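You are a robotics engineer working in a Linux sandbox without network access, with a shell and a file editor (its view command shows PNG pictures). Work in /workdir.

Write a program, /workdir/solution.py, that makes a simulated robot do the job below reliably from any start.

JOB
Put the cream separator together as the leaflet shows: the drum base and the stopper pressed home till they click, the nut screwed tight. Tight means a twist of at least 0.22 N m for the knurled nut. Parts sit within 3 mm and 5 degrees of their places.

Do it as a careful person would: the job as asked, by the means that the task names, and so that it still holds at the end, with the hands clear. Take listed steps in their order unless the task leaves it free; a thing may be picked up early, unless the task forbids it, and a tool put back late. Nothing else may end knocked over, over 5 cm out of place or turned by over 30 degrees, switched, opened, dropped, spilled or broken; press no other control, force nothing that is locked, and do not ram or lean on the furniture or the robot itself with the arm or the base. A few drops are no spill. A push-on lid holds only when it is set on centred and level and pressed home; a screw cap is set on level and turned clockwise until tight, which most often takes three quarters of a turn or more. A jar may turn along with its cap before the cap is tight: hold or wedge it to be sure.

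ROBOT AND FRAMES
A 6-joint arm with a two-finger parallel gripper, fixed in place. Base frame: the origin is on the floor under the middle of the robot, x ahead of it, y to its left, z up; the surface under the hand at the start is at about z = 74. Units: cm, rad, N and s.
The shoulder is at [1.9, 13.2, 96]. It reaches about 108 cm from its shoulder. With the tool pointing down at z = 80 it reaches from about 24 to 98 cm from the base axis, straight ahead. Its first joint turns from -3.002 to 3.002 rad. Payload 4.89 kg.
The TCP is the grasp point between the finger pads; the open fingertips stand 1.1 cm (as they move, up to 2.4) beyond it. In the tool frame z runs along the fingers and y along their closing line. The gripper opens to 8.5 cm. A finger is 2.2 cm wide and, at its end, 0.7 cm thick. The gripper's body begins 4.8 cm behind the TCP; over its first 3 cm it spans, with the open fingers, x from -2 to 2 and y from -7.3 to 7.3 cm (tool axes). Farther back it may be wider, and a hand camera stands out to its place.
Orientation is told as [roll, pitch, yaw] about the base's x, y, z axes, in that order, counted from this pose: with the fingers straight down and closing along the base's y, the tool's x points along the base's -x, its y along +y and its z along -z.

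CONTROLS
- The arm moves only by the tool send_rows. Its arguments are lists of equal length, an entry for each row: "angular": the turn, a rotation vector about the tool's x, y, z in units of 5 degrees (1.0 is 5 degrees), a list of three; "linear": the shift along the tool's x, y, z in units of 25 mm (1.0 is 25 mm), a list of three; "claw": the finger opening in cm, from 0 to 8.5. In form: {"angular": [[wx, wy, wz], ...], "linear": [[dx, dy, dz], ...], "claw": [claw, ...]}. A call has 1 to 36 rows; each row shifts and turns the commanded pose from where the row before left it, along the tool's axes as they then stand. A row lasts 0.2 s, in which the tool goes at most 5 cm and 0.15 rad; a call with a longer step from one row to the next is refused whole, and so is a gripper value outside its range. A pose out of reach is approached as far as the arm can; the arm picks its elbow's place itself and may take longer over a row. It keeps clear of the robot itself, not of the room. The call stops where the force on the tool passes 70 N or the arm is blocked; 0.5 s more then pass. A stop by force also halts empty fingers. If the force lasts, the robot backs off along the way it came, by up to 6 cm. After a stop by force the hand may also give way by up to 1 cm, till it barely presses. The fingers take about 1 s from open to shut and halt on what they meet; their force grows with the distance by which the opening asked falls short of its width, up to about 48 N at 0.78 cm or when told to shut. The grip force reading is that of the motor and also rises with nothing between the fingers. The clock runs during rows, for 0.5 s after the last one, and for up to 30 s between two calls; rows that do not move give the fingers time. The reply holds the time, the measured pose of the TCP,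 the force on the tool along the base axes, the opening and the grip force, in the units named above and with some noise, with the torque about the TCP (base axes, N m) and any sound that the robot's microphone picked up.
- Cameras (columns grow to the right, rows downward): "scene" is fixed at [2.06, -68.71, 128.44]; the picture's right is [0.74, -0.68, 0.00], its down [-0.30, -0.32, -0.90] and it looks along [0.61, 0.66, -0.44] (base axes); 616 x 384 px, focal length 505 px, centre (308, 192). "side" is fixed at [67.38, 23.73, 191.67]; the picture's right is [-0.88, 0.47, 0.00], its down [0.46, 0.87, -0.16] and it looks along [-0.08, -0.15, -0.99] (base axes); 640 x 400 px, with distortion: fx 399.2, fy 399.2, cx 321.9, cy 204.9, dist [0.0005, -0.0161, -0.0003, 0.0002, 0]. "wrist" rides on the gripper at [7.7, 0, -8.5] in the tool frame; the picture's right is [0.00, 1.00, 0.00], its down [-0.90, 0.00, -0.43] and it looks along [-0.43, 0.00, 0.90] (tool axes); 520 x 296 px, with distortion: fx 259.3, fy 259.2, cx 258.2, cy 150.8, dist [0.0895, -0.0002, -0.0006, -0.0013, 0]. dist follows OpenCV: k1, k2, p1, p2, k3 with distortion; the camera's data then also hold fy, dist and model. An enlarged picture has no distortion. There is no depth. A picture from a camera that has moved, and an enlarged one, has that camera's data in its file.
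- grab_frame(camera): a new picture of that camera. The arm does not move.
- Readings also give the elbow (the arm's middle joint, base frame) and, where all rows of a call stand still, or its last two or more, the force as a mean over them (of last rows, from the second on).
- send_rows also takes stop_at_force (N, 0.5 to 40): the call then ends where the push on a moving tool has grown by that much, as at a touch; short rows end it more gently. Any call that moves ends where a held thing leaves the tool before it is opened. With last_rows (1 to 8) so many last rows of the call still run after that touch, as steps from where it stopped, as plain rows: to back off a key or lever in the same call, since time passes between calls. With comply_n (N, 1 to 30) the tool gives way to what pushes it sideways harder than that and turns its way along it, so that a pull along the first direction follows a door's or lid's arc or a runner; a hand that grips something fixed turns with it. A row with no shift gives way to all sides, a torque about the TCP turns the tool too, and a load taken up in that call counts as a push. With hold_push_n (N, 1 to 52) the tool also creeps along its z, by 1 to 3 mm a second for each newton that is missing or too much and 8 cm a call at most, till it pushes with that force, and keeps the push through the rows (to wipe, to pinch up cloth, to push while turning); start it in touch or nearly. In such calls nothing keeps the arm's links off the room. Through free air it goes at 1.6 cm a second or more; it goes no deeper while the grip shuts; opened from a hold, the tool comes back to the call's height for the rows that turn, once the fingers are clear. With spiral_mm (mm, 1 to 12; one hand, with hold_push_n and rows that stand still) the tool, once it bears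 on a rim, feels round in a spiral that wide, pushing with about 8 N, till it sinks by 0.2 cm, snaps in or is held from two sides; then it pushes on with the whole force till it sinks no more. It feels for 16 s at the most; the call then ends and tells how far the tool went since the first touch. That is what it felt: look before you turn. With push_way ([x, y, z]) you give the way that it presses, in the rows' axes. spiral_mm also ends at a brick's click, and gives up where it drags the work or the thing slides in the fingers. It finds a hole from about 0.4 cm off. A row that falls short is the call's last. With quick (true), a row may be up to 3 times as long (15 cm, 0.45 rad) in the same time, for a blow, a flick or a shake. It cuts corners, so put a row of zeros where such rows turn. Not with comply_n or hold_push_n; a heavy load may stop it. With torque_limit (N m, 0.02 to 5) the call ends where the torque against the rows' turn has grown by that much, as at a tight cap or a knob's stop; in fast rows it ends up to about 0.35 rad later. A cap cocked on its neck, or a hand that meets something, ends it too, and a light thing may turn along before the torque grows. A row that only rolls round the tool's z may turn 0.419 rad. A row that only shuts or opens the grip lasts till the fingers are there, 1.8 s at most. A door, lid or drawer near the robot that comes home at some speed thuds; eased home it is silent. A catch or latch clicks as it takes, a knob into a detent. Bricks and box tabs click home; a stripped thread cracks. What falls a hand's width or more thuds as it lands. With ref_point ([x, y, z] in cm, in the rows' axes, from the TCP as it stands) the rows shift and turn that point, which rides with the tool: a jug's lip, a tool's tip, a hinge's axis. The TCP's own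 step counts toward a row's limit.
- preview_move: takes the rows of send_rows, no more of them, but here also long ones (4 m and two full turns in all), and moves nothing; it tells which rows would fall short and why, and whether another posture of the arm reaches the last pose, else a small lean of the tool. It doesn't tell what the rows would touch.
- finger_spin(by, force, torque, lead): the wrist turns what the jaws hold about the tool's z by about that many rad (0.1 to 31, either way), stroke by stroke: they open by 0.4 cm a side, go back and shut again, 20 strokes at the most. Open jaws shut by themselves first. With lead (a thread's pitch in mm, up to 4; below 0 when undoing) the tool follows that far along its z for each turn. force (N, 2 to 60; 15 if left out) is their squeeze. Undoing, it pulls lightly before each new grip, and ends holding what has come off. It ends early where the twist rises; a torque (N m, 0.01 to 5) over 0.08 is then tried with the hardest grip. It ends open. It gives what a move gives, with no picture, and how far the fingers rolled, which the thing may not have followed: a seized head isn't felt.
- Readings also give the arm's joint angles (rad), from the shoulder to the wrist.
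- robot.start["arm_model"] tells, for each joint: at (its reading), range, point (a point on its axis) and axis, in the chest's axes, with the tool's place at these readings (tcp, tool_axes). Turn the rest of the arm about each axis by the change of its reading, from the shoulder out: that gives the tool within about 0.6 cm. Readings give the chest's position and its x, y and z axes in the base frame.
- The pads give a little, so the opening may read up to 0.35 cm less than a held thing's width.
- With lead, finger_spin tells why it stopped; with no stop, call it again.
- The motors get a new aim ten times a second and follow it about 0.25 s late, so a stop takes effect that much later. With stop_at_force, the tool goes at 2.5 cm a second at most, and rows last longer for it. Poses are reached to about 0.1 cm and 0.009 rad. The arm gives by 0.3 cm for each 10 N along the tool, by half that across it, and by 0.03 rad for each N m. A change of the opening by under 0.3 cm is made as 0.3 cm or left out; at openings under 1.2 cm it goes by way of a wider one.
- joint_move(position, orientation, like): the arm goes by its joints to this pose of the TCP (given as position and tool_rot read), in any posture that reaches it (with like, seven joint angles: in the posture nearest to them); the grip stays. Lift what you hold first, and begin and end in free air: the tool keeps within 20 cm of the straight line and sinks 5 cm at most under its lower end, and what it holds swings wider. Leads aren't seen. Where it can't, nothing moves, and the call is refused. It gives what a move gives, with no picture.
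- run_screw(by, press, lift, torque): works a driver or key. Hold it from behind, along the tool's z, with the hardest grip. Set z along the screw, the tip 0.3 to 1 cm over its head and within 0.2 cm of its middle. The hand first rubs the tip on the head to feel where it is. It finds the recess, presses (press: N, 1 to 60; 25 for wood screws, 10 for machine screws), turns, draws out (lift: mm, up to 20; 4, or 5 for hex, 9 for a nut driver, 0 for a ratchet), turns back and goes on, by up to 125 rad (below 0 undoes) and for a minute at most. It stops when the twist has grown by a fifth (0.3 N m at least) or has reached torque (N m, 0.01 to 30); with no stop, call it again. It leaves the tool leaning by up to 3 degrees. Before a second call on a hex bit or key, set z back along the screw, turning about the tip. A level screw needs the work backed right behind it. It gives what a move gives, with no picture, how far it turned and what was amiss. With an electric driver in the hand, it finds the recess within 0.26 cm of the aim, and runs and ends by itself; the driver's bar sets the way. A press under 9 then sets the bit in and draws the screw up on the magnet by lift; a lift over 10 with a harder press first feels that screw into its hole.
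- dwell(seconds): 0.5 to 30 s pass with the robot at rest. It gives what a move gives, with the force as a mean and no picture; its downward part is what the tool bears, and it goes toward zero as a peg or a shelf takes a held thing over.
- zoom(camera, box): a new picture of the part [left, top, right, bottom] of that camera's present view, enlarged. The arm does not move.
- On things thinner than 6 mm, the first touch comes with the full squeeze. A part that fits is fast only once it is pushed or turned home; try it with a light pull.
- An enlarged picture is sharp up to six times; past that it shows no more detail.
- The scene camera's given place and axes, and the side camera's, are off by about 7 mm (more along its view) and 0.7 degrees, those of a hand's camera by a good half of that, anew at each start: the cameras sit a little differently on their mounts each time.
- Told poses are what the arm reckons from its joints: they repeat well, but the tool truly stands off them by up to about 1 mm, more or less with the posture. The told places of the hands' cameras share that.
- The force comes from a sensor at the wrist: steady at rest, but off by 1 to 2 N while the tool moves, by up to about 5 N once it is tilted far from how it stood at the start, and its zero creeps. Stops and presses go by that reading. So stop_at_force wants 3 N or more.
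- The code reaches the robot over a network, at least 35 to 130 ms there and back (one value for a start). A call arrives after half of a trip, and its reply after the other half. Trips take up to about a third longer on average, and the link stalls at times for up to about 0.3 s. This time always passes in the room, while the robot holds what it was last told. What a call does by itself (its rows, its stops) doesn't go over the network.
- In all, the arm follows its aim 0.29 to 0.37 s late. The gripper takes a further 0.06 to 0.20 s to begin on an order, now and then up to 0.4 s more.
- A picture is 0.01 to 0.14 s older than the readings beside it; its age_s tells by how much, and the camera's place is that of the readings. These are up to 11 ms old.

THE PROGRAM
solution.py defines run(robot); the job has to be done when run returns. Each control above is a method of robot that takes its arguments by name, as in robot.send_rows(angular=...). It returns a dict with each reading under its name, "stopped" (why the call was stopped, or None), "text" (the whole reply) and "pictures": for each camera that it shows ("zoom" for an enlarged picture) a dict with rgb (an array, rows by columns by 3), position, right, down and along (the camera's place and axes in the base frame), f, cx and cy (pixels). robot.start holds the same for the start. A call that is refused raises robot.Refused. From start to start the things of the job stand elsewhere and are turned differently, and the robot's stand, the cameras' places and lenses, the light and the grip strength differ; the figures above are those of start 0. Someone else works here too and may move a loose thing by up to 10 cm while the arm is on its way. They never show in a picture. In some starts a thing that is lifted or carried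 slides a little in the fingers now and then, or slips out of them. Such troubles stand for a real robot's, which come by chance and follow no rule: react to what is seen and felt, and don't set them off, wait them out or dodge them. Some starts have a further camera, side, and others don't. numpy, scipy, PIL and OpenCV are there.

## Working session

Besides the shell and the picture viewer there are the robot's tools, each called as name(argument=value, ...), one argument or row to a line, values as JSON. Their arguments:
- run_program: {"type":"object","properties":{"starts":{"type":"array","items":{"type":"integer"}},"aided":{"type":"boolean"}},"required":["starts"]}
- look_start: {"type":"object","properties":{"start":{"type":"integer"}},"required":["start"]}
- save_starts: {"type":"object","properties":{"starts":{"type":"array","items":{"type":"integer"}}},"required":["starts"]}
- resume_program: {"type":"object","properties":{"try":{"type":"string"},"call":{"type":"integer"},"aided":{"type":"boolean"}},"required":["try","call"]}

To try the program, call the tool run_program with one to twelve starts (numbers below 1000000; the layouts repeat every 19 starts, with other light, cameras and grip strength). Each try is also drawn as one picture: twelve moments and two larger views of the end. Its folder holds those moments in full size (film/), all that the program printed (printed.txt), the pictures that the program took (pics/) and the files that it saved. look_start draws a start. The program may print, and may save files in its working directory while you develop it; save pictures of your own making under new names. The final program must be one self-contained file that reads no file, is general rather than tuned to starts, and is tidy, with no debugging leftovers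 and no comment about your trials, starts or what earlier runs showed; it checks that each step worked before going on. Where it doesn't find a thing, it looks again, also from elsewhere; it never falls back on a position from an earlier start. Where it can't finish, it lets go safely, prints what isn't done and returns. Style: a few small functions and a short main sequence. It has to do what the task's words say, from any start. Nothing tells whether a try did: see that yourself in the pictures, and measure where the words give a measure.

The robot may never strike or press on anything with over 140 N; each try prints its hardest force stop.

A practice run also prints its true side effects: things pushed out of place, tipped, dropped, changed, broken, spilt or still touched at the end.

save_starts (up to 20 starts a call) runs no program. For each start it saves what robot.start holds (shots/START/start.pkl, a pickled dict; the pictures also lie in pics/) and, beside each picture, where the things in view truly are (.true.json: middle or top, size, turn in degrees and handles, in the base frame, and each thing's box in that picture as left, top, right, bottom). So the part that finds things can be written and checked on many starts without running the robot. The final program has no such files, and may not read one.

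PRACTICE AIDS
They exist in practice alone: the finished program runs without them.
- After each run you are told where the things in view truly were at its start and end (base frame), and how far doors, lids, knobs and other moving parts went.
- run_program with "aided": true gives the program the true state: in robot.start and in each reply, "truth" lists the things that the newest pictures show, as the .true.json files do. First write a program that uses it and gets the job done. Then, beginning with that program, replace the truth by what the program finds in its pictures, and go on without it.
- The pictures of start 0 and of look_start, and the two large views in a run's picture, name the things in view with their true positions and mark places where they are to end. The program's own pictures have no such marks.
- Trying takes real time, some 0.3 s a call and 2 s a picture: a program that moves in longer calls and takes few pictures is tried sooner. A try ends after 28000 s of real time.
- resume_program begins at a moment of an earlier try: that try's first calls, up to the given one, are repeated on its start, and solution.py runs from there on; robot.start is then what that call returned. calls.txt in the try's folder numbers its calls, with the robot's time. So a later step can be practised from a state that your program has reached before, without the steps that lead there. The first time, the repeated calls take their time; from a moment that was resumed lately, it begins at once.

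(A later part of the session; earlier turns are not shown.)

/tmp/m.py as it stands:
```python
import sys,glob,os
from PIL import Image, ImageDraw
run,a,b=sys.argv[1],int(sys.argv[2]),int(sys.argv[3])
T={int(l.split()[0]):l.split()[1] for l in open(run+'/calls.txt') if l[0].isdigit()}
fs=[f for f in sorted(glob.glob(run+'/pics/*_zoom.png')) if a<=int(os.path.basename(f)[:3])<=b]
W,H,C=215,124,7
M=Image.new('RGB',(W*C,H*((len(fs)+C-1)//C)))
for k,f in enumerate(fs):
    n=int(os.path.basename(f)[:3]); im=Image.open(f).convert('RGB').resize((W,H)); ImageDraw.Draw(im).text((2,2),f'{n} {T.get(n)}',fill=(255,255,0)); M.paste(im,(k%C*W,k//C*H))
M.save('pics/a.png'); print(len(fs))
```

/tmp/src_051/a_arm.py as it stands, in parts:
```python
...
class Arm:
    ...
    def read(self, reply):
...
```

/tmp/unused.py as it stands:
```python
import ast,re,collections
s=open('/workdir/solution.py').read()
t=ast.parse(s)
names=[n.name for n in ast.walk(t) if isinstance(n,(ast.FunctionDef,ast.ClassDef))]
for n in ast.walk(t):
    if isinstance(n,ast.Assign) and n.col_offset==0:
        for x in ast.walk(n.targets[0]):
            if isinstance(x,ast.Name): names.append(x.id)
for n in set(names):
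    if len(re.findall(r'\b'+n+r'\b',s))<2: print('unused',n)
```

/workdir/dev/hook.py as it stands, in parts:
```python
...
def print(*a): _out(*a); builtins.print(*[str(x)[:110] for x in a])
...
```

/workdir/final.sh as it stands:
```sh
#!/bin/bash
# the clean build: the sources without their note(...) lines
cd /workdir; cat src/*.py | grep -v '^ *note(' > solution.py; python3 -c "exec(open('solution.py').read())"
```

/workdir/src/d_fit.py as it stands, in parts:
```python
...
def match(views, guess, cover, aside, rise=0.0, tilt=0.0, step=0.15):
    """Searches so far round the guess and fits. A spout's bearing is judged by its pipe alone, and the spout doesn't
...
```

```bash
cd /workdir; for r in runs/054_*; do echo "== $r"; grep -E "inspect (skim|cream|milk|float ch|stopper)|led|trouble|click|spun|in hand" $r/notes.txt | cut -c1-170; done
```

```text
== runs/054_start126
   in hand 0.13 [t162 F[-0.6, -0.4, 18.7] w1.80  ]
   click 15 0.03 [t174 F[-0.8, -0.1, 14.8] w0.00  ]
   click 25 -0.07 [t176 F[-3.4, 0.8, 26.0] w0.00  ['heard: snap']]
   spun 0.40 [t632 F[2.2, -0.7, -0.6] w5.01  ['fingers rolled: 19.199', 'strokes: 7']]
   spun 0.21 [t698 F[1.1, -0.7, -0.8] w4.92  ['fingers rolled: 15.708', 'strokes: 6']]
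   spun 0.23 [t722 F[0.8, -1.0, -0.8] w4.92 the twist at the wrist rose to the torque asked fo ['fingers rolled: 0.681', 'strokes: 2']]
#65 inspect skim milk spout 0.83 d [0.14, -0.13, 0.02] rot [-0.3, -0.2, -1.2]
#70 inspect cream spout 0.84 d [-0.07, -0.06, 0.01] rot [-0.1, -0.1, -1.0]
#75 inspect float chamber 0.89 d [-0.03, -0.05, -0.07] rot [0.4, -0.2, 0.0]
#85 inspect milk bowl 0.95 d [0.08, 0.03, -0.06] rot [-0.0, -0.4, 0.0]
   in hand -0.00 [t950 F[2.0, 0.3, 19.8] w2.40  ]
   click 15 0.06 [t963 F[0.6, -0.5, 14.6] w0.00  ]
   click 25 -0.06 [t965 F[-1.2, 0.2, 26.7] w0.00  ['heard: snap']]
#90 inspect stopper 0.66 d [0.01, 0.06, 0.0] rot [0.2, -0.1, 0.0]
#92 inspect skim milk spout 0.91 d [0.16, -0.08, -0.07] rot [-0.0, -0.5, -1.3]
   led [t999 F[3.7, -3.7, 3.2] w1.80  ]
#94 inspect cream spout 0.81 d [-0.17, 0.01, -0.04] rot [-0.1, 0.2, 0.4]
   led [t1022 F[0.2, -0.2, 0.0] w1.80  ]
#96 inspect milk bowl 0.95 d [0.14, 0.18, -0.05] rot [0.0, -0.2, -0.0]
   led [t1041 F[0.5, -1.2, -0.1] w2.37  ]
#98 inspect skim milk spout 0.93 d [0.1, -0.03, 0.01] rot [-1.1, 0.5, 0.3]
#100 inspect cream spout 0.86 d [-0.05, 0.04, 0.02] rot [-0.0, 0.1, 0.3]
#102 inspect milk bowl 0.95 d [0.13, -0.0, -0.06] rot [0.0, -0.2, -0.0]
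== runs/054_start128
   trouble [t157 F[-0.6, 0.6, -1.2] w4.51  ]
   in hand 0.08 [t224 F[-1.3, 0.9, 18.8] w1.75  ]
   click 15 0.05 [t235 F[-2.9, 1.1, 14.5] w0.00  ]
   click 25 -0.06 [t238 F[-4.6, 2.0, 23.4] w0.00  ['heard: snap']]
   spun 0.49 [t714 F[-0.3, -0.6, -0.5] w5.00  ['fingers rolled: 17.802', 'strokes: 7']]
   spun 0.35 [t781 F[-0.2, -0.1, -0.5] w4.93  ['fingers rolled: 15.708', 'strokes: 6']]
   spun 0.33 [t807 F[-0.8, -0.2, -0.9] w4.93 the twist at the wrist rose to the torque asked fo ['fingers rolled: 2.217', 'strokes: 3']]
#72 inspect skim milk spout 0.87 d [0.24, -0.09, 0.24] rot [-0.3, -0.3, -0.1]
   led [t871 F[0.8, -1.5, -0.7] w1.78  ]
#74 inspect skim milk spout 0.88 d [0.02, 0.01, 0.22] rot [-0.4, -0.3, -0.4]
#79 inspect cream spout 0.81 d [-0.1, -0.0, -0.1] rot [-0.0, 0.0, -0.1]
#84 inspect float chamber 0.90 d [0.02, -0.03, -0.06] rot [-0.2, 0.1, -0.0]
#94 inspect milk bowl 0.94 d [0.01, -0.09, -0.09] rot [-0.3, -0.1, -0.0]
   trouble [t1056 F[-0.1, 0.2, -1.7] w1.12  ]
   in hand 0.03 [t1135 F[0.2, 1.4, 20.1] w2.31  ['heard: snap']]
#107 inspect stopper 0.84 d [0.03, -0.06, -0.05] rot [0.1, 0.1, -0.0]
#109 inspect skim milk spout 0.75 d [0.18, -0.07, 0.11] rot [0.5, 0.5, -0.3]
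   led [t1166 F[0.4, 0.0, -0.1] w1.78  ]
#111 inspect cream spout 0.94 d [-0.14, -0.1, 0.07] rot [0.4, 0.3, 0.1]
   led [t1191 F[-2.7, -0.8, -0.8] w1.78  ]
#113 inspect milk bowl 0.87 d [0.2, -0.04, -0.11] rot [-0.3, -0.0, -0.0]
   led [t1210 F[-0.8, -0.3, -1.3] w2.42  ]
#115 inspect skim milk spout 0.77 d [0.26, -0.06, 0.06] rot [0.1, 1.3, -0.3]
   led [t1234 F[1.1, -0.8, 0.4] w1.78  ]
#117 inspect cream spout 0.70 d [-0.12, 0.12, 0.05] rot [0.6, -0.3, 0.1]
#119 inspect milk bowl 0.95 d [-0.11, 0.02, -0.08] rot [-0.3, 0.0, -0.0]
#121 inspect skim milk spout 0.75 d [0.22, 0.04, 0.25] rot [-0.8, -1.3, -0.0]
   led [t1284 F[1.0, -0.1, 0.2] w1.78  ]
#123 inspect cream spout 0.74 d [-0.11, 0.1, 0.01] rot [0.5, -0.2, 0.4]
#125 inspect milk bowl 0.94 d [-0.1, 0.01, -0.11] rot [-0.2, 0.0, 0.0]
#127 inspect skim milk spout 0.79 d [0.14, 0.02, 0.11] rot [0.1, 1.1, 0.0]
#129 inspect cream spout 0.84 d [-0.13, 0.12, 0.03] rot [0.5, -0.2, -0.2]
#131 inspect milk bowl 0.92 d [-0.11, 0.03, -0.1] rot [-0.2, -0.0, -0.0]
== runs/054_start130
   in hand 0.14 [t162 F[-0.9, 1.0, 18.9] w1.77  ]
   click 15 0.04 [t174 F[-1.9, 0.6, 14.5] w0.00  ]
   click 25 -0.05 [t176 F[-4.5, 0.2, 26.5] w0.00  ['heard: snap']]
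   spun 0.67 [t622 F[0.1, -0.8, 0.5] w5.04  ['fingers rolled: 17.977', 'strokes: 7']]
   spun 0.43 [t688 F[0.0, -1.0, 0.8] w5.04  ['fingers rolled: 15.708', 'strokes: 6']]
   spun 0.43 [t714 F[-0.2, -0.9, 0.3] w4.99 the twist at the wrist rose to the torque asked fo ['fingers rolled: 2.251', 'strokes: 3']]
#65 inspect skim milk spout 0.91 d [-0.02, -0.04, 0.0] rot [-0.1, -0.2, 0.5]
#70 inspect cream spout 0.89 d [0.07, -0.02, -0.03] rot [0.1, -0.0, -0.4]
   trouble [t816 F[1.0, -0.2, 0.8] w1.85  ]
#82 inspect float chamber 0.95 d [-0.0, -0.02, 0.01] rot [0.0, -0.0, 0.0]
#92 inspect milk bowl 0.96 d [-0.02, -0.0, 0.01] rot [-0.2, 0.0, 0.0]
   in hand -0.08 [t1009 F[-1.1, 0.6, 18.0] w2.31  ['heard: snap']]
#97 inspect stopper 0.88 d [-0.05, -0.1, -0.03] rot [-0.1, 0.4, 0.0]
#99 inspect skim milk spout 0.90 d [-0.01, -0.08, -0.18] rot [0.6, 0.8, 0.7]
#101 inspect cream spout 0.91 d [0.05, -0.08, 0.04] rot [0.4, -0.4, -0.4]
#103 inspect milk bowl 0.96 d [0.03, -0.07, -0.01] rot [-0.2, -0.0, 0.0]
```

```bash
cd /workdir && ./final.sh && python3 /tmp/unused.py; awk 'length>124' solution.py | wc -l; grep -nE "note\(|pickle|open\(|DISTURB" solution.py; cp solution.py /tmp/final_055.py; rm -rf /tmp/src_055; cp -r src /tmp/src_055; md5sum solution.py
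```

```text
unused run
0
4dfc05c1bbaadfa5f78762ff4a67822f  solution.py
```

run_program(
  starts=[132,133,134,135,136,137],
)

```text
start 132: the program ran to its end; ended at 1256 s after 511 calls; force stops 0; side effects: none; picture: runs/055_start132/film.png
truly, at the start (base frame, cm): sealing ring middle [73.5, 34.4, 75.9], turned -103.0 degrees; cone disc middle [53.6, 43.5, 77.1], turned -92.0 degrees; cone disc middle [53.3, 35.0, 77.1], turned -92.0 degrees; cone disc middle [53.0, 26.5, 77.1], turned -92.0 degrees; cone disc middle [52.7, 18.0, 77.1], turned -92.0 degrees; cone disc middle [62.1, 43.2, 77.1], turned -92.0 degrees; cone disc middle [61.8, 34.7, 77.1], turned -92.0 degrees; cone disc middle [61.5, 26.2, 77.1], turned -92.0 degrees; top disc middle [61.2, 17.7, 77.5], turned -92.0 degrees; drum hood middle [57.8, 6.8, 77.0], turned -98.0 degrees; skim milk spout middle [59.8, -15.1, 76.9], turned -81.0 degrees; cream spout middle [56.7, -34.4, 76.1], turned 14.0 degrees; float chamber middle [74.4, -15.6, 75.9], turned -80.0 degrees; yellow float middle [91.8, -13.6, 74.8], turned -41.0 degrees; milk bowl middle [78.6, -36.5, 77.5], turned -115.0 degrees; drum base middle [81.2, 8.8, 77.9], turned -39.0 degrees
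truly, at the end (base frame, cm): sealing ring middle [68.9, 0.0, 83.1], turned -101.0 degrees; cone disc middle [69.0, 0.0, 86.3], turned -81.0 degrees; cone disc middle [68.9, 0.0, 85.6], turned -81.0 degrees; cone disc middle [68.9, 0.0, 84.8], turned -82.0 degrees; cone disc middle [68.9, 0.0, 84.1], turned -83.0 degrees; cone disc middle [68.9, 0.0, 85.9], turned -81.0 degrees; cone disc middle [68.9, 0.0, 85.2], turned -81.0 degrees; cone disc middle [68.9, 0.0, 84.5], turned -82.0 degrees; top disc middle [69.0, 0.0, 87.1], turned -76.0 degrees; drum hood middle [69.0, 0.1, 86.3], turned -23.0 degrees; skim milk spout middle [68.0, 2.9, 84.7], turned 109.0 degrees; cream spout middle [68.2, -2.2, 88.9], turned -110.0 degrees; float chamber middle [69.0, -0.1, 92.1], turned -79.0 degrees; yellow float middle [69.0, 0.0, 92.3], turned -41.0 degrees; milk bowl middle [69.0, 0.0, 96.7], turned -114.0 degrees; drum base middle [69.0, 0.0, 86.3], turned -39.0 degrees
Going over it again, as the arm was stopped on its way: stopped in row 5: the held thing left the tool; the commanded pose is now the measured one.
Going over it again, as the stopper didn't click.
Going over it again, as there is no room to take the stopper.
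Going over it again, as there is no room to take the stopper.
Going over it again, as there is no room to take the stopper.
Stopped, as there is no room to take the stopper. Not put on: stopper.

start 133: the program ran to its end; ended at 1106 s after 459 calls; force stops 0; side effects: none; picture: runs/055_start133/film.png
truly, at the start (base frame, cm): sealing ring middle [59.7, 40.6, 75.9], turned -94.0 degrees; cone disc middle [40.4, 47.1, 77.1], turned -91.0 degrees; cone disc middle [40.2, 38.6, 77.1], turned -91.0 degrees; cone disc middle [40.0, 30.1, 77.1], turned -91.0 degrees; cone disc middle [39.9, 21.6, 77.1], turned -91.0 degrees; cone disc middle [48.9, 46.9, 77.1], turned -91.0 degrees; cone disc middle [48.7, 38.4, 77.1], turned -91.0 degrees; cone disc middle [48.5, 29.9, 77.1], turned -91.0 degrees; top disc middle [48.4, 21.4, 77.5], turned -91.0 degrees; drum hood middle [69.4, 23.4, 77.0], turned -169.0 degrees; skim milk spout middle [43.9, -10.1, 76.9], turned 91.0 degrees; cream spout middle [49.0, -28.0, 76.1], turned 180.0 degrees; float chamber middle [68.1, -1.3, 75.9], turned -83.0 degrees; yellow float middle [67.5, 15.0, 74.8], turned 91.0 degrees; milk bowl middle [76.3, -30.3, 77.5], turned -106.0 degrees; drum base middle [58.7, 15.6, 77.9], turned 100.0 degrees
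truly, at the end (base frame, cm): sealing ring middle [53.9, 5.0, 83.1], turned -98.0 degrees; cone disc middle [54.0, 5.0, 86.3], turned -87.0 degrees; cone disc middle [54.0, 5.0, 85.6], turned -87.0 degrees; cone disc middle [53.9, 5.0, 84.9], turned -88.0 degrees; cone disc middle [54.0, 5.0, 84.1], turned -90.0 degrees; cone disc middle [54.0, 5.0, 86.0], turned -87.0 degrees; cone disc middle [53.9, 5.0, 85.2], turned -87.0 degrees; cone disc middle [54.0, 5.0, 84.5], turned -89.0 degrees; top disc middle [54.0, 5.0, 87.1], turned -87.0 degrees; drum hood middle [54.0, 5.1, 86.3], turned -173.0 degrees; skim milk spout middle [53.1, 7.8, 84.7], turned 110.0 degrees; cream spout middle [53.2, 2.9, 88.9], turned -110.0 degrees; float chamber middle [53.9, 5.0, 92.1], turned -86.0 degrees; yellow float middle [54.0, 5.1, 92.3], turned 94.0 degrees; milk bowl middle [53.9, 5.0, 96.7], turned -106.0 degrees; drum base middle [54.0, 5.0, 86.3], turned 99.0 degrees
Going over it again, as the fingers missed the nut.
Going over it again, as the arm was stopped on its way: stopped in row 8: the held thing left the tool; the commanded pose is now the measured one.
The separator is put together.

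start 134: the program ran to its end; ended at 1702 s after 717 calls; force stops 0; side effects: none; picture: runs/055_start134/film.png
truly, at the start (base frame, cm): sealing ring middle [59.1, 39.1, 75.9], turned -85.0 degrees; cone disc middle [40.1, 48.4, 77.1], turned -91.0 degrees; cone disc middle [40.0, 39.9, 77.1], turned -91.0 degrees; cone disc middle [39.9, 31.4, 77.1], turned -91.0 degrees; cone disc middle [39.8, 22.9, 77.1], turned -91.0 degrees; cone disc middle [48.6, 48.3, 77.1], turned -91.0 degrees; cone disc middle [48.5, 39.8, 77.1], turned -91.0 degrees; cone disc middle [48.4, 31.3, 77.1], turned -91.0 degrees; top disc middle [48.3, 22.8, 77.5], turned -91.0 degrees; drum hood middle [61.0, 28.3, 77.0], turned -79.0 degrees; skim milk spout middle [47.4, -12.1, 76.9], turned -172.0 degrees; cream spout middle [48.5, -30.3, 76.1], turned -91.0 degrees; float chamber middle [64.8, -17.1, 75.9], turned 0.0 degrees; yellow float middle [38.3, 14.3, 74.8], turned 97.0 degrees; milk bowl middle [66.5, -37.4, 77.5], turned 74.0 degrees; drum base middle [63.5, 17.1, 77.9], turned -124.0 degrees
truly, at the end (base frame, cm): sealing ring middle [53.9, 5.0, 83.1], turned -173.0 degrees; cone disc middle [54.0, 5.0, 86.3], turned -84.0 degrees; cone disc middle [54.0, 5.0, 85.6], turned -84.0 degrees; cone disc middle [54.0, 5.0, 84.8], turned -85.0 degrees; cone disc middle [54.0, 5.0, 84.1], turned -87.0 degrees; cone disc middle [54.0, 5.0, 85.9], turned -84.0 degrees; cone disc middle [54.0, 5.0, 85.2], turned -84.0 degrees; cone disc middle [54.0, 5.0, 84.5], turned -86.0 degrees; top disc middle [53.9, 5.0, 87.1], turned -84.0 degrees; drum hood middle [54.0, 5.1, 86.3], turned -81.0 degrees; skim milk spout middle [53.0, 7.9, 84.7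], turned 109.0 degrees; cream spout middle [53.3, 3.0, 88.9], turned -110.0 degrees; float chamber middle [54.0, 5.1, 92.1], turned 3.0 degrees; yellow float middle [54.0, 5.1, 92.3], turned 100.0 degrees; milk bowl middle [53.9, 5.0, 96.7], turned 77.0 degrees; drum base middle [54.0, 5.0, 86.3], turned -124.0 degrees
Going over it again, as the skim milk spout can only be set on from a better place.
Going over it again, as the fingers don't get to the stopper.
Going over it again, as the fingers don't get to the stopper.
Going over it again, as the stopper doesn't go into its socket.
The separator is put together.

start 135: the program ran to its end; ended at 1144 s after 474 calls; force stops 0; side effects: none; picture: runs/055_start135/film.png
truly, at the start (base frame, cm): sealing ring middle [60.7, 22.4, 75.9], turned -88.0 degrees; cone disc middle [41.5, 29.5, 77.1], turned -97.0 degrees; cone disc middle [40.5, 21.0, 77.1], turned -97.0 degrees; cone disc middle [39.5, 12.6, 77.1], turned -97.0 degrees; cone disc middle [38.5, 4.1, 77.1], turned -97.0 degrees; cone disc middle [50.0, 28.4, 77.1], turned -97.0 degrees; cone disc middle [48.9, 20.0, 77.1], turned -97.0 degrees; cone disc middle [47.9, 11.6, 77.1], turned -97.0 degrees; top disc middle [46.9, 3.1, 77.5], turned -97.0 degrees; drum hood middle [65.5, -17.0, 77.0], turned 125.0 degrees; skim milk spout middle [39.1, -14.1, 76.9], turned 131.0 degrees; cream spout middle [44.9, -39.1, 76.1], turned 4.0 degrees; float chamber middle [61.1, -30.1, 75.9], turned 10.0 degrees; yellow float middle [78.6, -23.0, 74.8], turned 49.0 degrees; milk bowl middle [67.4, -48.5, 77.5], turned -26.0 degrees; drum base middle [61.7, 7.3, 77.9], turned -85.0 degrees
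truly, at the end (base frame, cm): sealing ring middle [53.9, -10.0, 83.1], turned -80.0 degrees; cone disc middle [54.0, -10.0, 86.3], turned -97.0 degrees; cone disc middle [54.0, -10.0, 85.6], turned -97.0 degrees; cone disc middle [54.0, -10.0, 84.8], turned -99.0 degrees; cone disc middle [54.0, -10.1, 84.1], turned -101.0 degrees; cone disc middle [54.0, -10.0, 85.9], turned -97.0 degrees; cone disc middle [54.0, -10.0, 85.2], turned -98.0 degrees; cone disc middle [54.0, -10.0, 84.5], turned -100.0 degrees; top disc middle [54.0, -10.0, 87.1], turned -97.0 degrees; drum hood middle [54.0, -9.9, 86.3], turned 125.0 degrees; skim milk spout middle [52.9, -7.2, 84.7], turned 111.0 degrees; cream spout middle [53.1, -12.1, 88.9], turned -110.0 degrees; float chamber middle [53.9, -9.9, 92.1], turned 11.0 degrees; yellow float middle [53.7, -9.9, 92.3], turned 50.0 degrees; milk bowl middle [54.0, -9.9, 96.7], turned -23.0 degrees; drum base middle [54.0, -10.0, 86.3], turned -85.0 degrees
The separator is put together.

start 136: the program ran to its end; ended at 951 s after 407 calls; force stops 0; side effects: none; picture: runs/055_start136/film.png
truly, at the start (base frame, cm): sealing ring middle [65.4, 31.4, 75.9], turned -95.0 degrees; cone disc middle [44.5, 37.6, 77.1], turned -88.0 degrees; cone disc middle [44.8, 29.1, 77.1], turned -88.0 degrees; cone disc middle [45.1, 20.6, 77.1], turned -88.0 degrees; cone disc middle [45.3, 12.1, 77.1], turned -88.0 degrees; cone disc middle [53.0, 37.8, 77.1], turned -88.0 degrees; cone disc middle [53.3, 29.3, 77.1], turned -88.0 degrees; cone disc middle [53.6, 20.9, 77.1], turned -88.0 degrees; top disc middle [53.8, 12.4, 77.5], turned -88.0 degrees; drum hood middle [65.4, 18.8, 77.0], turned -72.0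 degrees; skim milk spout middle [42.0, -11.6, 76.9], turned 103.0 degrees; cream spout middle [47.1, -35.3, 76.1], turned -29.0 degrees; float chamber middle [64.2, -22.9, 75.9], turned -82.0 degrees; yellow float middle [85.4, -7.8, 74.8], turned 165.0 degrees; milk bowl middle [69.9, -41.2, 77.5], turned 81.0 degrees; drum base middle [65.4, 7.2, 77.9], turned 69.0 degrees
truly, at the end (base frame, cm): sealing ring middle [59.1, -5.0, 83.1], turned -101.0 degrees; cone disc middle [59.0, -5.0, 86.3], turned -84.0 degrees; cone disc middle [59.0, -5.0, 85.6], turned -84.0 degrees; cone disc middle [59.0, -5.0, 84.8], turned -84.0 degrees; cone disc middle [59.0, -5.0, 84.1], turned -87.0 degrees; cone disc middle [59.0, -5.0, 85.9], turned -84.0 degrees; cone disc middle [59.0, -5.0, 85.2], turned -84.0 degrees; cone disc middle [59.0, -5.0, 84.5], turned -87.0 degrees; top disc middle [59.0, -5.0, 87.1], turned -84.0 degrees; drum hood middle [59.0, -5.0, 86.3], turned -72.0 degrees; skim milk spout middle [58.1, -2.1, 84.7], turned 109.0 degrees; cream spout middle [58.2, -7.2, 88.9], turned -110.0 degrees; float chamber middle [59.1, -5.0, 92.1], turned -82.0 degrees; yellow float middle [59.0, -5.0, 92.3], turned 165.0 degrees; milk bowl middle [59.1, -5.1, 96.7], turned 82.0 degrees; drum base middle [59.0, -5.0, 86.3], turned 69.0 degrees
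The separator is put together.

start 137: the program ran to its end; ended at 1066 s after 432 calls; force stops 0; side effects: none; picture: runs/055_start137/film.png
truly, at the start (base frame, cm): sealing ring middle [75.2, 29.2, 75.9], turned -108.0 degrees; cone disc middle [54.4, 33.2, 77.1], turned -88.0 degrees; cone disc middle [54.6, 24.7, 77.1], turned -88.0 degrees; cone disc middle [54.8, 16.2, 77.1], turned -88.0 degrees; cone disc middle [55.1, 7.7, 77.1], turned -88.0 degrees; cone disc middle [62.8, 33.4, 77.1], turned -88.0 degrees; cone disc middle [63.1, 24.9, 77.1], turned -88.0 degrees; cone disc middle [63.3, 16.4, 77.1], turned -88.0 degrees; top disc middle [63.6, 7.9, 77.5], turned -88.0 degrees; drum hood middle [85.4, 12.6, 77.0], turned -94.0 degrees; skim milk spout middle [58.7, -9.7, 76.9], turned 58.0 degrees; cream spout middle [56.3, -43.7, 76.1], turned -29.0 degrees; float chamber middle [79.5, -25.1, 75.9], turned -59.0 degrees; yellow float middle [82.9, -7.5, 74.8], turned -116.0 degrees; milk bowl middle [79.8, -49.9, 77.5], turned 121.0 degrees; drum base middle [80.2, 1.7, 77.9], turned -97.0 degrees
truly, at the end (base frame, cm): sealing ring middle [69.0, -10.1, 83.1], turned -112.0 degrees; cone disc middle [69.0, -10.0, 86.3], turned -80.0 degrees; cone disc middle [69.0, -10.0, 85.6], turned -80.0 degrees; cone disc middle [69.0, -10.0, 84.8], turned -81.0 degrees; cone disc middle [69.0, -10.0, 84.1], turned -83.0 degrees; cone disc middle [69.0, -10.0, 85.9], turned -80.0 degrees; cone disc middle [69.0, -10.0, 85.2], turned -80.0 degrees; cone disc middle [69.0, -10.0, 84.5], turned -82.0 degrees; top disc middle [69.0, -10.0, 87.1], turned -80.0 degrees; drum hood middle [69.1, -10.0, 86.3], turned -96.0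 degrees; skim milk spout middle [67.9, -7.1, 84.7], turned 110.0 degrees; cream spout middle [68.2, -12.1, 88.9], turned -112.0 degrees; float chamber middle [68.9, -10.0, 92.1], turned -63.0 degrees; yellow float middle [69.0, -10.0, 92.3], turned -116.0 degrees; milk bowl middle [68.9, -10.1, 96.7], turned 122.0 degrees; drum base middle [69.0, -10.0, 86.3], turned -96.0 degrees
Going over it again, as the arm was stopped on its way: stopped in row 6: the held thing left the tool; the commanded pose is now the measured one.
The separator is put together.
```

```bash
cd /workdir; md5sum solution.py; ls runs/055_start132/pics | tail -2; ls runs/055_start134/pics | tail -2; python3 /tmp/m.py runs/055_start132 480 600; tail -62 runs/055_start132/calls.txt | tr '\n' ';'
```

```text
4dfc05c1bbaadfa5f78762ff4a67822f  solution.py
561_zoom.json
561_zoom.png
772_zoom.json
772_zoom.png
37
450 1114.9 s zoom;451 1118.5 s send_rows;452 1118.5 s zoom;453 1121.9 s send_rows;454 1122.0 s zoom;455 1133.8 s send_rows;456 1133.8 s zoom;457 1138.7 s send_rows;458 1138.7 s zoom;459 1140.9 s send_rows;460 1141.0 s zoom;461 1145.1 s send_rows;462 1145.2 s zoom;463 1153.0 s send_rows;464 1153.1 s zoom;465 1156.5 s send_rows;466 1156.5 s zoom;467 1161.9 s send_rows;468 1162.0 s zoom;469 1168.0 s dwell;470 1169.7 s send_rows;471 1172.1 s send_rows;472 1172.2 s zoom;473 1175.1 s send_rows;474 1175.2 s zoom;475 1181.7 s send_rows;476 1181.8 s zoom;477 1184.7 s send_rows;478 1184.8 s zoom;479 1190.6 s send_rows;480 1190.7 s zoom;481 1193.2 s send_rows;482 1193.3 s zoom;483 1195.0 s dwell;484 1196.6 s send_rows;485 1201.5 s send_rows;486 1201.6 s zoom;487 1204.6 s send_rows;488 1204.7 s zoom;489 1211.7 s send_rows;490 1211.8 s zoom;491 1214.7 s send_rows;492 1214.8 s zoom;493 1221.0 s send_rows;494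 1221.1 s zoom;495 1223.6 s send_rows;496 1223.7 s zoom;497 1225.4 s dwell;498 1227.0 s send_rows;499 1232.0 s send_rows;500 1232.1 s zoom;501 1235.0 s send_rows;502 1235.1 s zoom;503 1241.6 s send_rows;504 1241.7 s zoom;505 1244.7 s send_rows;506 1244.7 s zoom;507 1251.5 s send_rows;508 1251.6 s zoom;509 1254.2 s send_rows;510 1254.2 s zoom;511 1256.2 s send_rows;
```

View /workdir/pics/a.png

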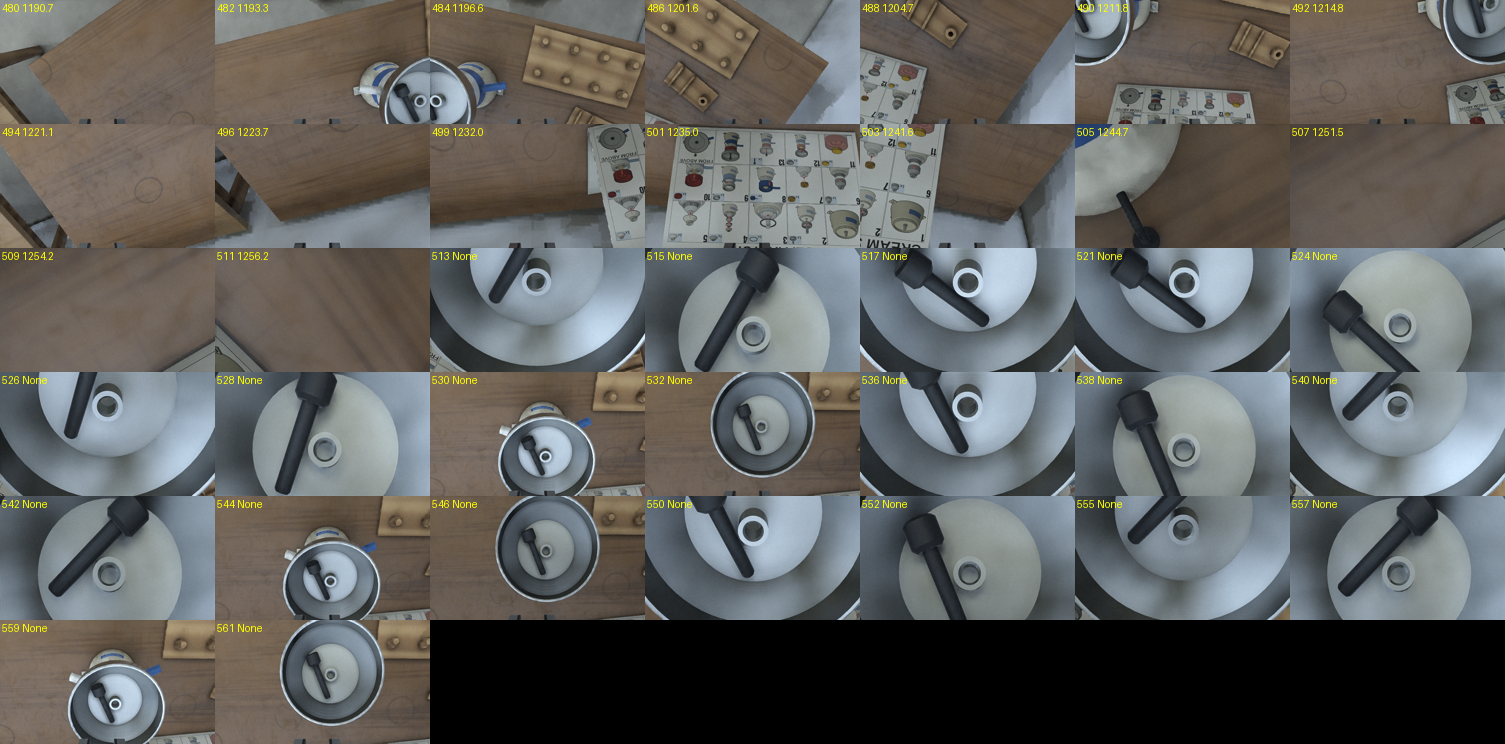

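View /workdir/runs/055_start132/film.png

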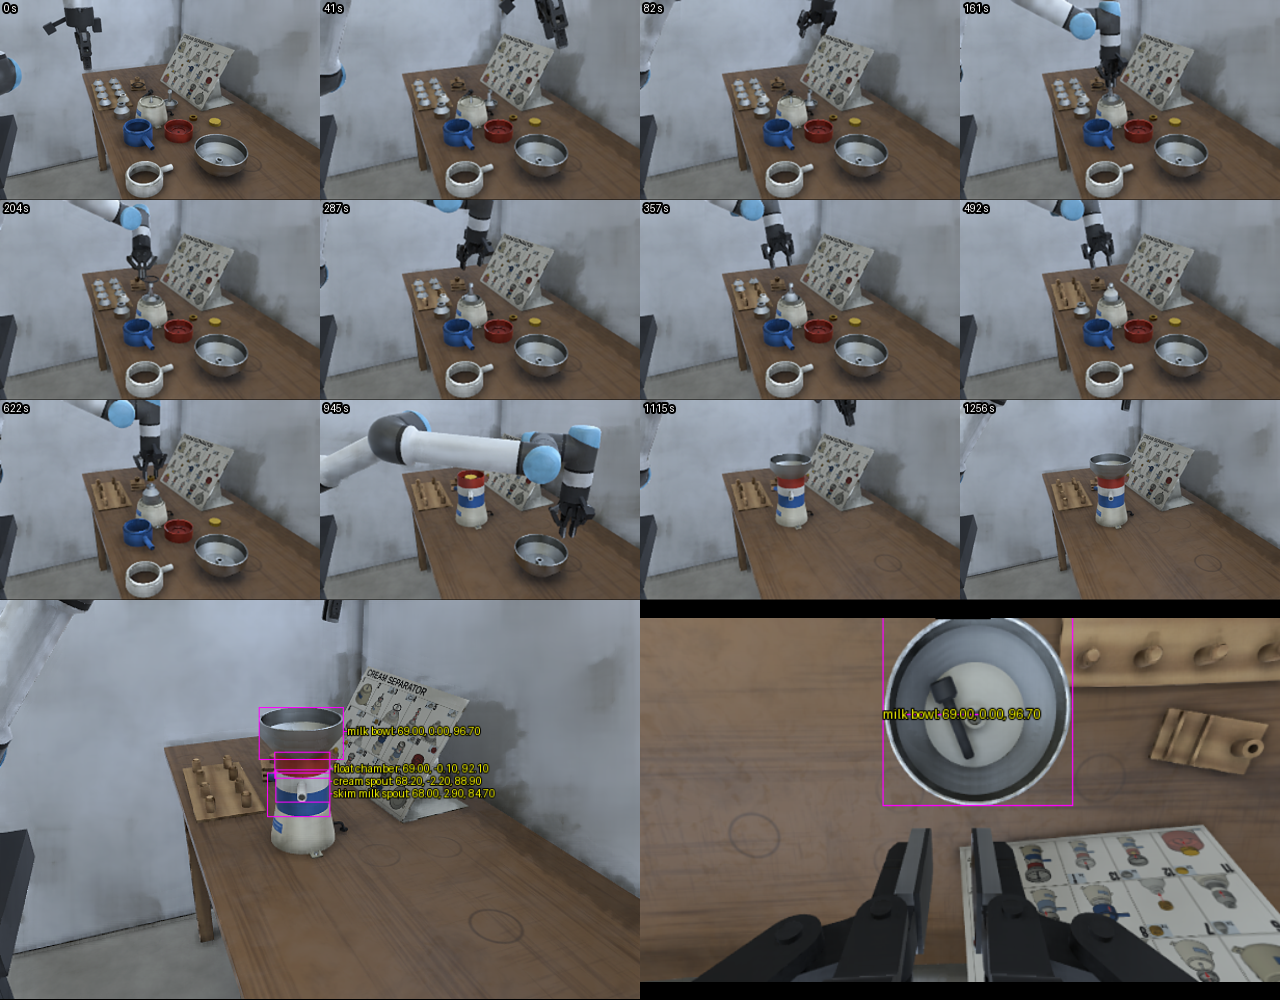

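```bash
cd /workdir && sed -i 's/^T={.*$/L=[l.split() for l in open(run+"\/calls.txt") if l[0].isdigit() and "zoom" in l]; T=dict(zip(sorted(int(os.path.basename(f)[:3]) for f in glob.glob(run+"\/pics\/*_zoom.png")),[f"c{l[0]} {l[1]}" for l in L]))/' /tmp/m.py && python3 /tmp/m.py runs/055_start132 425 478; cp pics/a.png pics/b1.png; python3 /tmp/m.py runs/055_start134 470 760; cp pics/a.png pics/b2.png; sed -n 385,432p runs/055_start132/calls.txt | sed 's/ s / /; s/send_rows/R/' | tr '\n' ';'
```

```text
12
57
385 967.3 R;386 970.0 R;387 970.1 zoom;388 973.0 R;389 973.1 zoom;390 982.3 R;391 985.6 R;392 985.7 zoom;393 987.2 R;394 989.9 R;395 991.2 R;396 993.1 R;397 993.2 zoom;398 1000.4 R;399 1000.5 zoom;400 1001.9 R;401 1003.2 R;402 1006.0 R;403 1007.9 R;404 1009.2 R;405 1011.1 R;406 1013.0 R;407 1014.4 R;408 1016.5 R;409 1019.6 R;410 1021.1 R;411 1023.2 R;412 1025.6 R;413 1027.9 R;414 1030.2 R;415 1032.5 R;416 1034.8 R;417 1037.5 R;418 1038.7 dwell;419 1040.2 R;420 1046.6 R;421 1046.9 zoom;422 1049.3 R;423 1049.4 zoom;424 1056.1 R;425 1056.2 zoom;426 1061.7 R;427 1061.8 zoom;428 1069.9 R;429 1072.2 R;430 1072.3 zoom;431 1083.8 R;432 1083.9 zoom;
```

View /workdir/pics/b1.png

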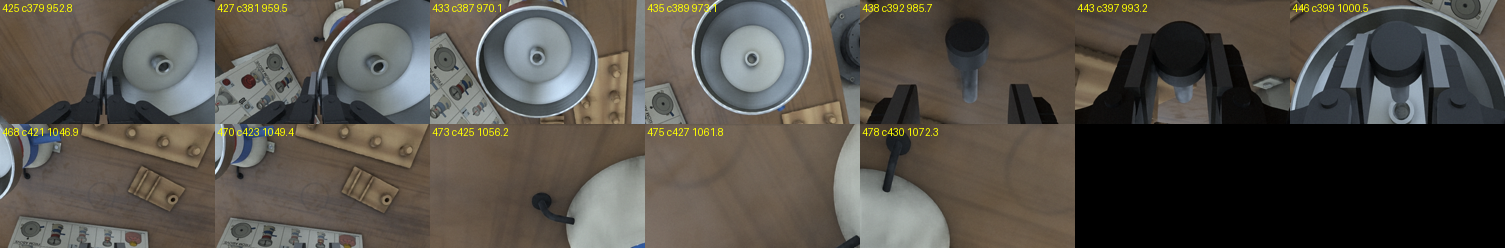

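View /workdir/pics/b2.png

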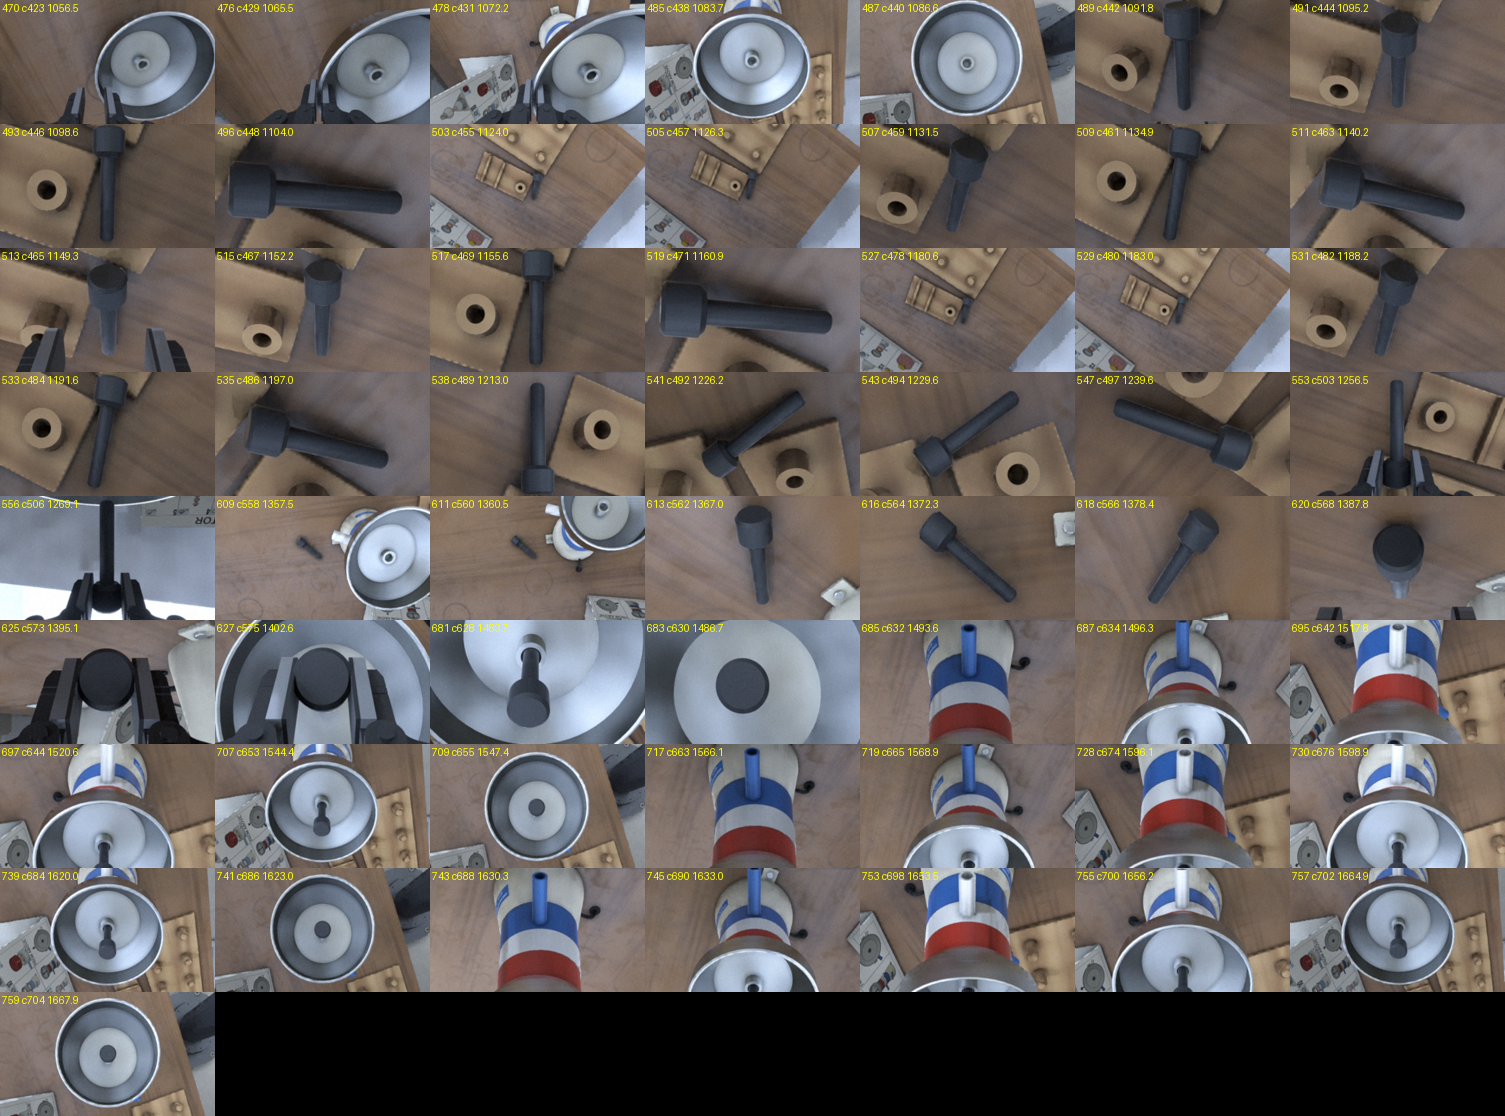

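```bash
cd /workdir && for f in runs/0[2-5]*/notes.txt; do python3 - "$f" <<'E'
import sys,re
L=open(sys.argv[1]).read().split('\n'); k=[i for i,l in enumerate(L) if 'hold stopper' in l]
if k:
    out=[]
    for l in L[k[0]:]:
        m=re.match(r'#\d+ hold stopper ([\d.]+) d \[(.*)\] rot \[(.*)\]',l)
        if m: out.append('H%s/%.0f°'%(m[1],sum(x*x for x in eval(m[3]))**.5))
        m=re.match(r' +(lowered|pressed|on|in hand|trouble) (-?[\d.]+)?',l)
        if m: out.append(m[1][0]+(m[2] or ''))
        if 'inspect stopper' in l: break
    print(sys.argv[1][5:17],' '.join(out)[:200])
E
done; cat > solution.py <<'E'
from PIL import Image
def run(robot):
    print(robot.start["text"][:500])
    r = robot.grab_frame(camera="wrist")
    print([(t["name"], t) for t in r.get("truth", []) if "stop" in t["name"]], [t["name"] for t in r.get("truth", [])])
    robot.grab_frame(camera="scene")
E
```

```text
026_start6/n H0.76/2° H0.79/0° l0.32 i0.09
026_start8/n H0.80/1° H0.84/0° l0.30 i0.06
026_start9/n H0.59/3° t H0.00/0° H0.00/0° t H0.00/0° H0.00/0° t H0.94/0° H0.84/0° l0.30 i-0.02
027_start13/ H0.76/1° H0.82/1° l0.25 i-0.06
027_start15/ H0.87/1° t H0.96/0° H0.93/0° l0.09 i-0.12
027_start4/n H0.92/2° t t t t t t t t t t
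027_start5/n H0.92/0° H0.56/14° t H0.95/1° H0.90/0° l0.07 i-0.25
029_start42/ H0.87/3° H0.89/0° l0.14 i-0.19
029_start48/ H0.73/1° H0.77/4° l0.49 i0.22
030_start0/n H0.76/4° H0.95/0° l0.28 i-0.05
030_start13/ H0.75/2° H0.74/2° l1.86 p1.87 o1.85 l1.85 p1.84 o1.70 l1.83 p1.83 o1.83 l1.84 p1.84 o1.84 l1.84 p1.86 o1.86 l1.85 p1.84 o1.86 l1.85 p1.84 o1.84 t H0.96/0° H0.95/0° l0.30 i0.07
038_start25/ H0.84/1° H0.90/0° l0.33 i0.11
038_start42/ H0.88/1° H0.86/0° l0.24 i-0.08
049_start113 H0.89/0° t H0.88/1° t H0.90/1° H0.95/0° l0.29 i-0.04
049_start116 H0.91/1° t t t t t
050_start112 H0.96/1° H1.00/0° l0.36 i0.05
050_start113 H0.91/0° H0.83/0° l0.29 i-0.02
054_start126 H0.89/1° H0.85/0° l0.23 i-0.00
054_start128 H0.79/1° t H1.00/1° H0.95/0° l0.36 i0.03
054_start130 H0.86/1° H0.89/0° l0.25 i-0.08
```

resume_program(
  try="055_start132",
  call=402,
  aided=true,
)

```text
start 132: the program ran to its end; ended at 1006 s after 2 calls; force stops 0; side effects: none; picture: runs/056_start132/film.png
truly, at the start (base frame, cm): sealing ring middle [73.5, 34.4, 75.9], turned -103.0 degrees; cone disc middle [53.6, 43.5, 77.1], turned -92.0 degrees; cone disc middle [53.3, 35.0, 77.1], turned -92.0 degrees; cone disc middle [53.0, 26.5, 77.1], turned -92.0 degrees; cone disc middle [52.7, 18.0, 77.1], turned -92.0 degrees; cone disc middle [62.1, 43.2, 77.1], turned -92.0 degrees; cone disc middle [61.8, 34.7, 77.1], turned -92.0 degrees; cone disc middle [61.5, 26.2, 77.1], turned -92.0 degrees; top disc middle [61.2, 17.7, 77.5], turned -92.0 degrees; drum hood middle [57.8, 6.8, 77.0], turned -98.0 degrees; skim milk spout middle [59.8, -15.1, 76.9], turned -81.0 degrees; cream spout middle [56.7, -34.4, 76.1], turned 14.0 degrees; float chamber middle [74.4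, -15.6, 75.9], turned -80.0 degrees; yellow float middle [91.8, -13.6, 74.8], turned -41.0 degrees; milk bowl middle [78.6, -36.5, 77.5], turned -115.0 degrees; drum base middle [81.2, 8.8, 77.9], turned -39.0 degrees
truly, at the end (base frame, cm): sealing ring middle [68.9, 0.0, 83.1], turned -101.0 degrees; cone disc middle [69.0, 0.0, 86.3], turned -81.0 degrees; cone disc middle [68.9, 0.0, 85.6], turned -81.0 degrees; cone disc middle [68.9, 0.0, 84.8], turned -82.0 degrees; cone disc middle [68.9, 0.0, 84.1], turned -83.0 degrees; cone disc middle [68.9, 0.0, 85.9], turned -81.0 degrees; cone disc middle [68.9, 0.0, 85.2], turned -81.0 degrees; cone disc middle [68.9, 0.0, 84.5], turned -82.0 degrees; top disc middle [69.0, 0.0, 87.1], turned -76.0 degrees; drum hood middle [69.0, 0.1, 86.3], turned -23.0 degrees; skim milk spout middle [68.0, 2.9, 84.7], turned 109.0 degrees; cream spout middle [68.2, -2.1, 88.9], turned -110.0 degrees; float chamber middle [69.0, -0.1, 92.1], turned -79.0 degrees; yellow float middle [69.0, 0.0, 92.3], turned -41.0 degrees; milk bowl middle [68.9, 0.0, 96.7], turned -114.0 degrees; drum base middle [69.0, 0.0, 86.3], turned -39.0 degrees
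t: 1006.0
position: [67.61, -0.9, 104.71]
tool_rot: [-0.005, 0.97, -2.532]
force: [-1.2, -0.7, 1.5]
wrist_torque: [-0.13, 0.04, 0.03]
width: 0.0
grip_force: 29.8
joint angles: [-0.557, 0.138, 0.0, 2.114, 2.766, 0.709, 2.215]
elbow: [11.33, -2.5, 138.09]
joints allow a turn about the tool's z of: [0.698, -5.236]
chest position: [-0.03, -0.01, 96.02]
chest axes: [[1.0, 0.0, 0.0], [0.0, 1.0, 0.0], [0.0, 0.0, 1.0]]
stopped in row 12: the held thing left the tool; the commanded pose is now the measur
[] ['sealing ring', 'cone disc', 'cone disc', 'cone disc', 'cone disc', 'cone disc', 'cone disc', 'cone disc', 'top disc', 'drum hood', 'skim milk spout', 'cream spout', 'float chamber', 'yellow float', 'milk bowl', 'drum base']
```

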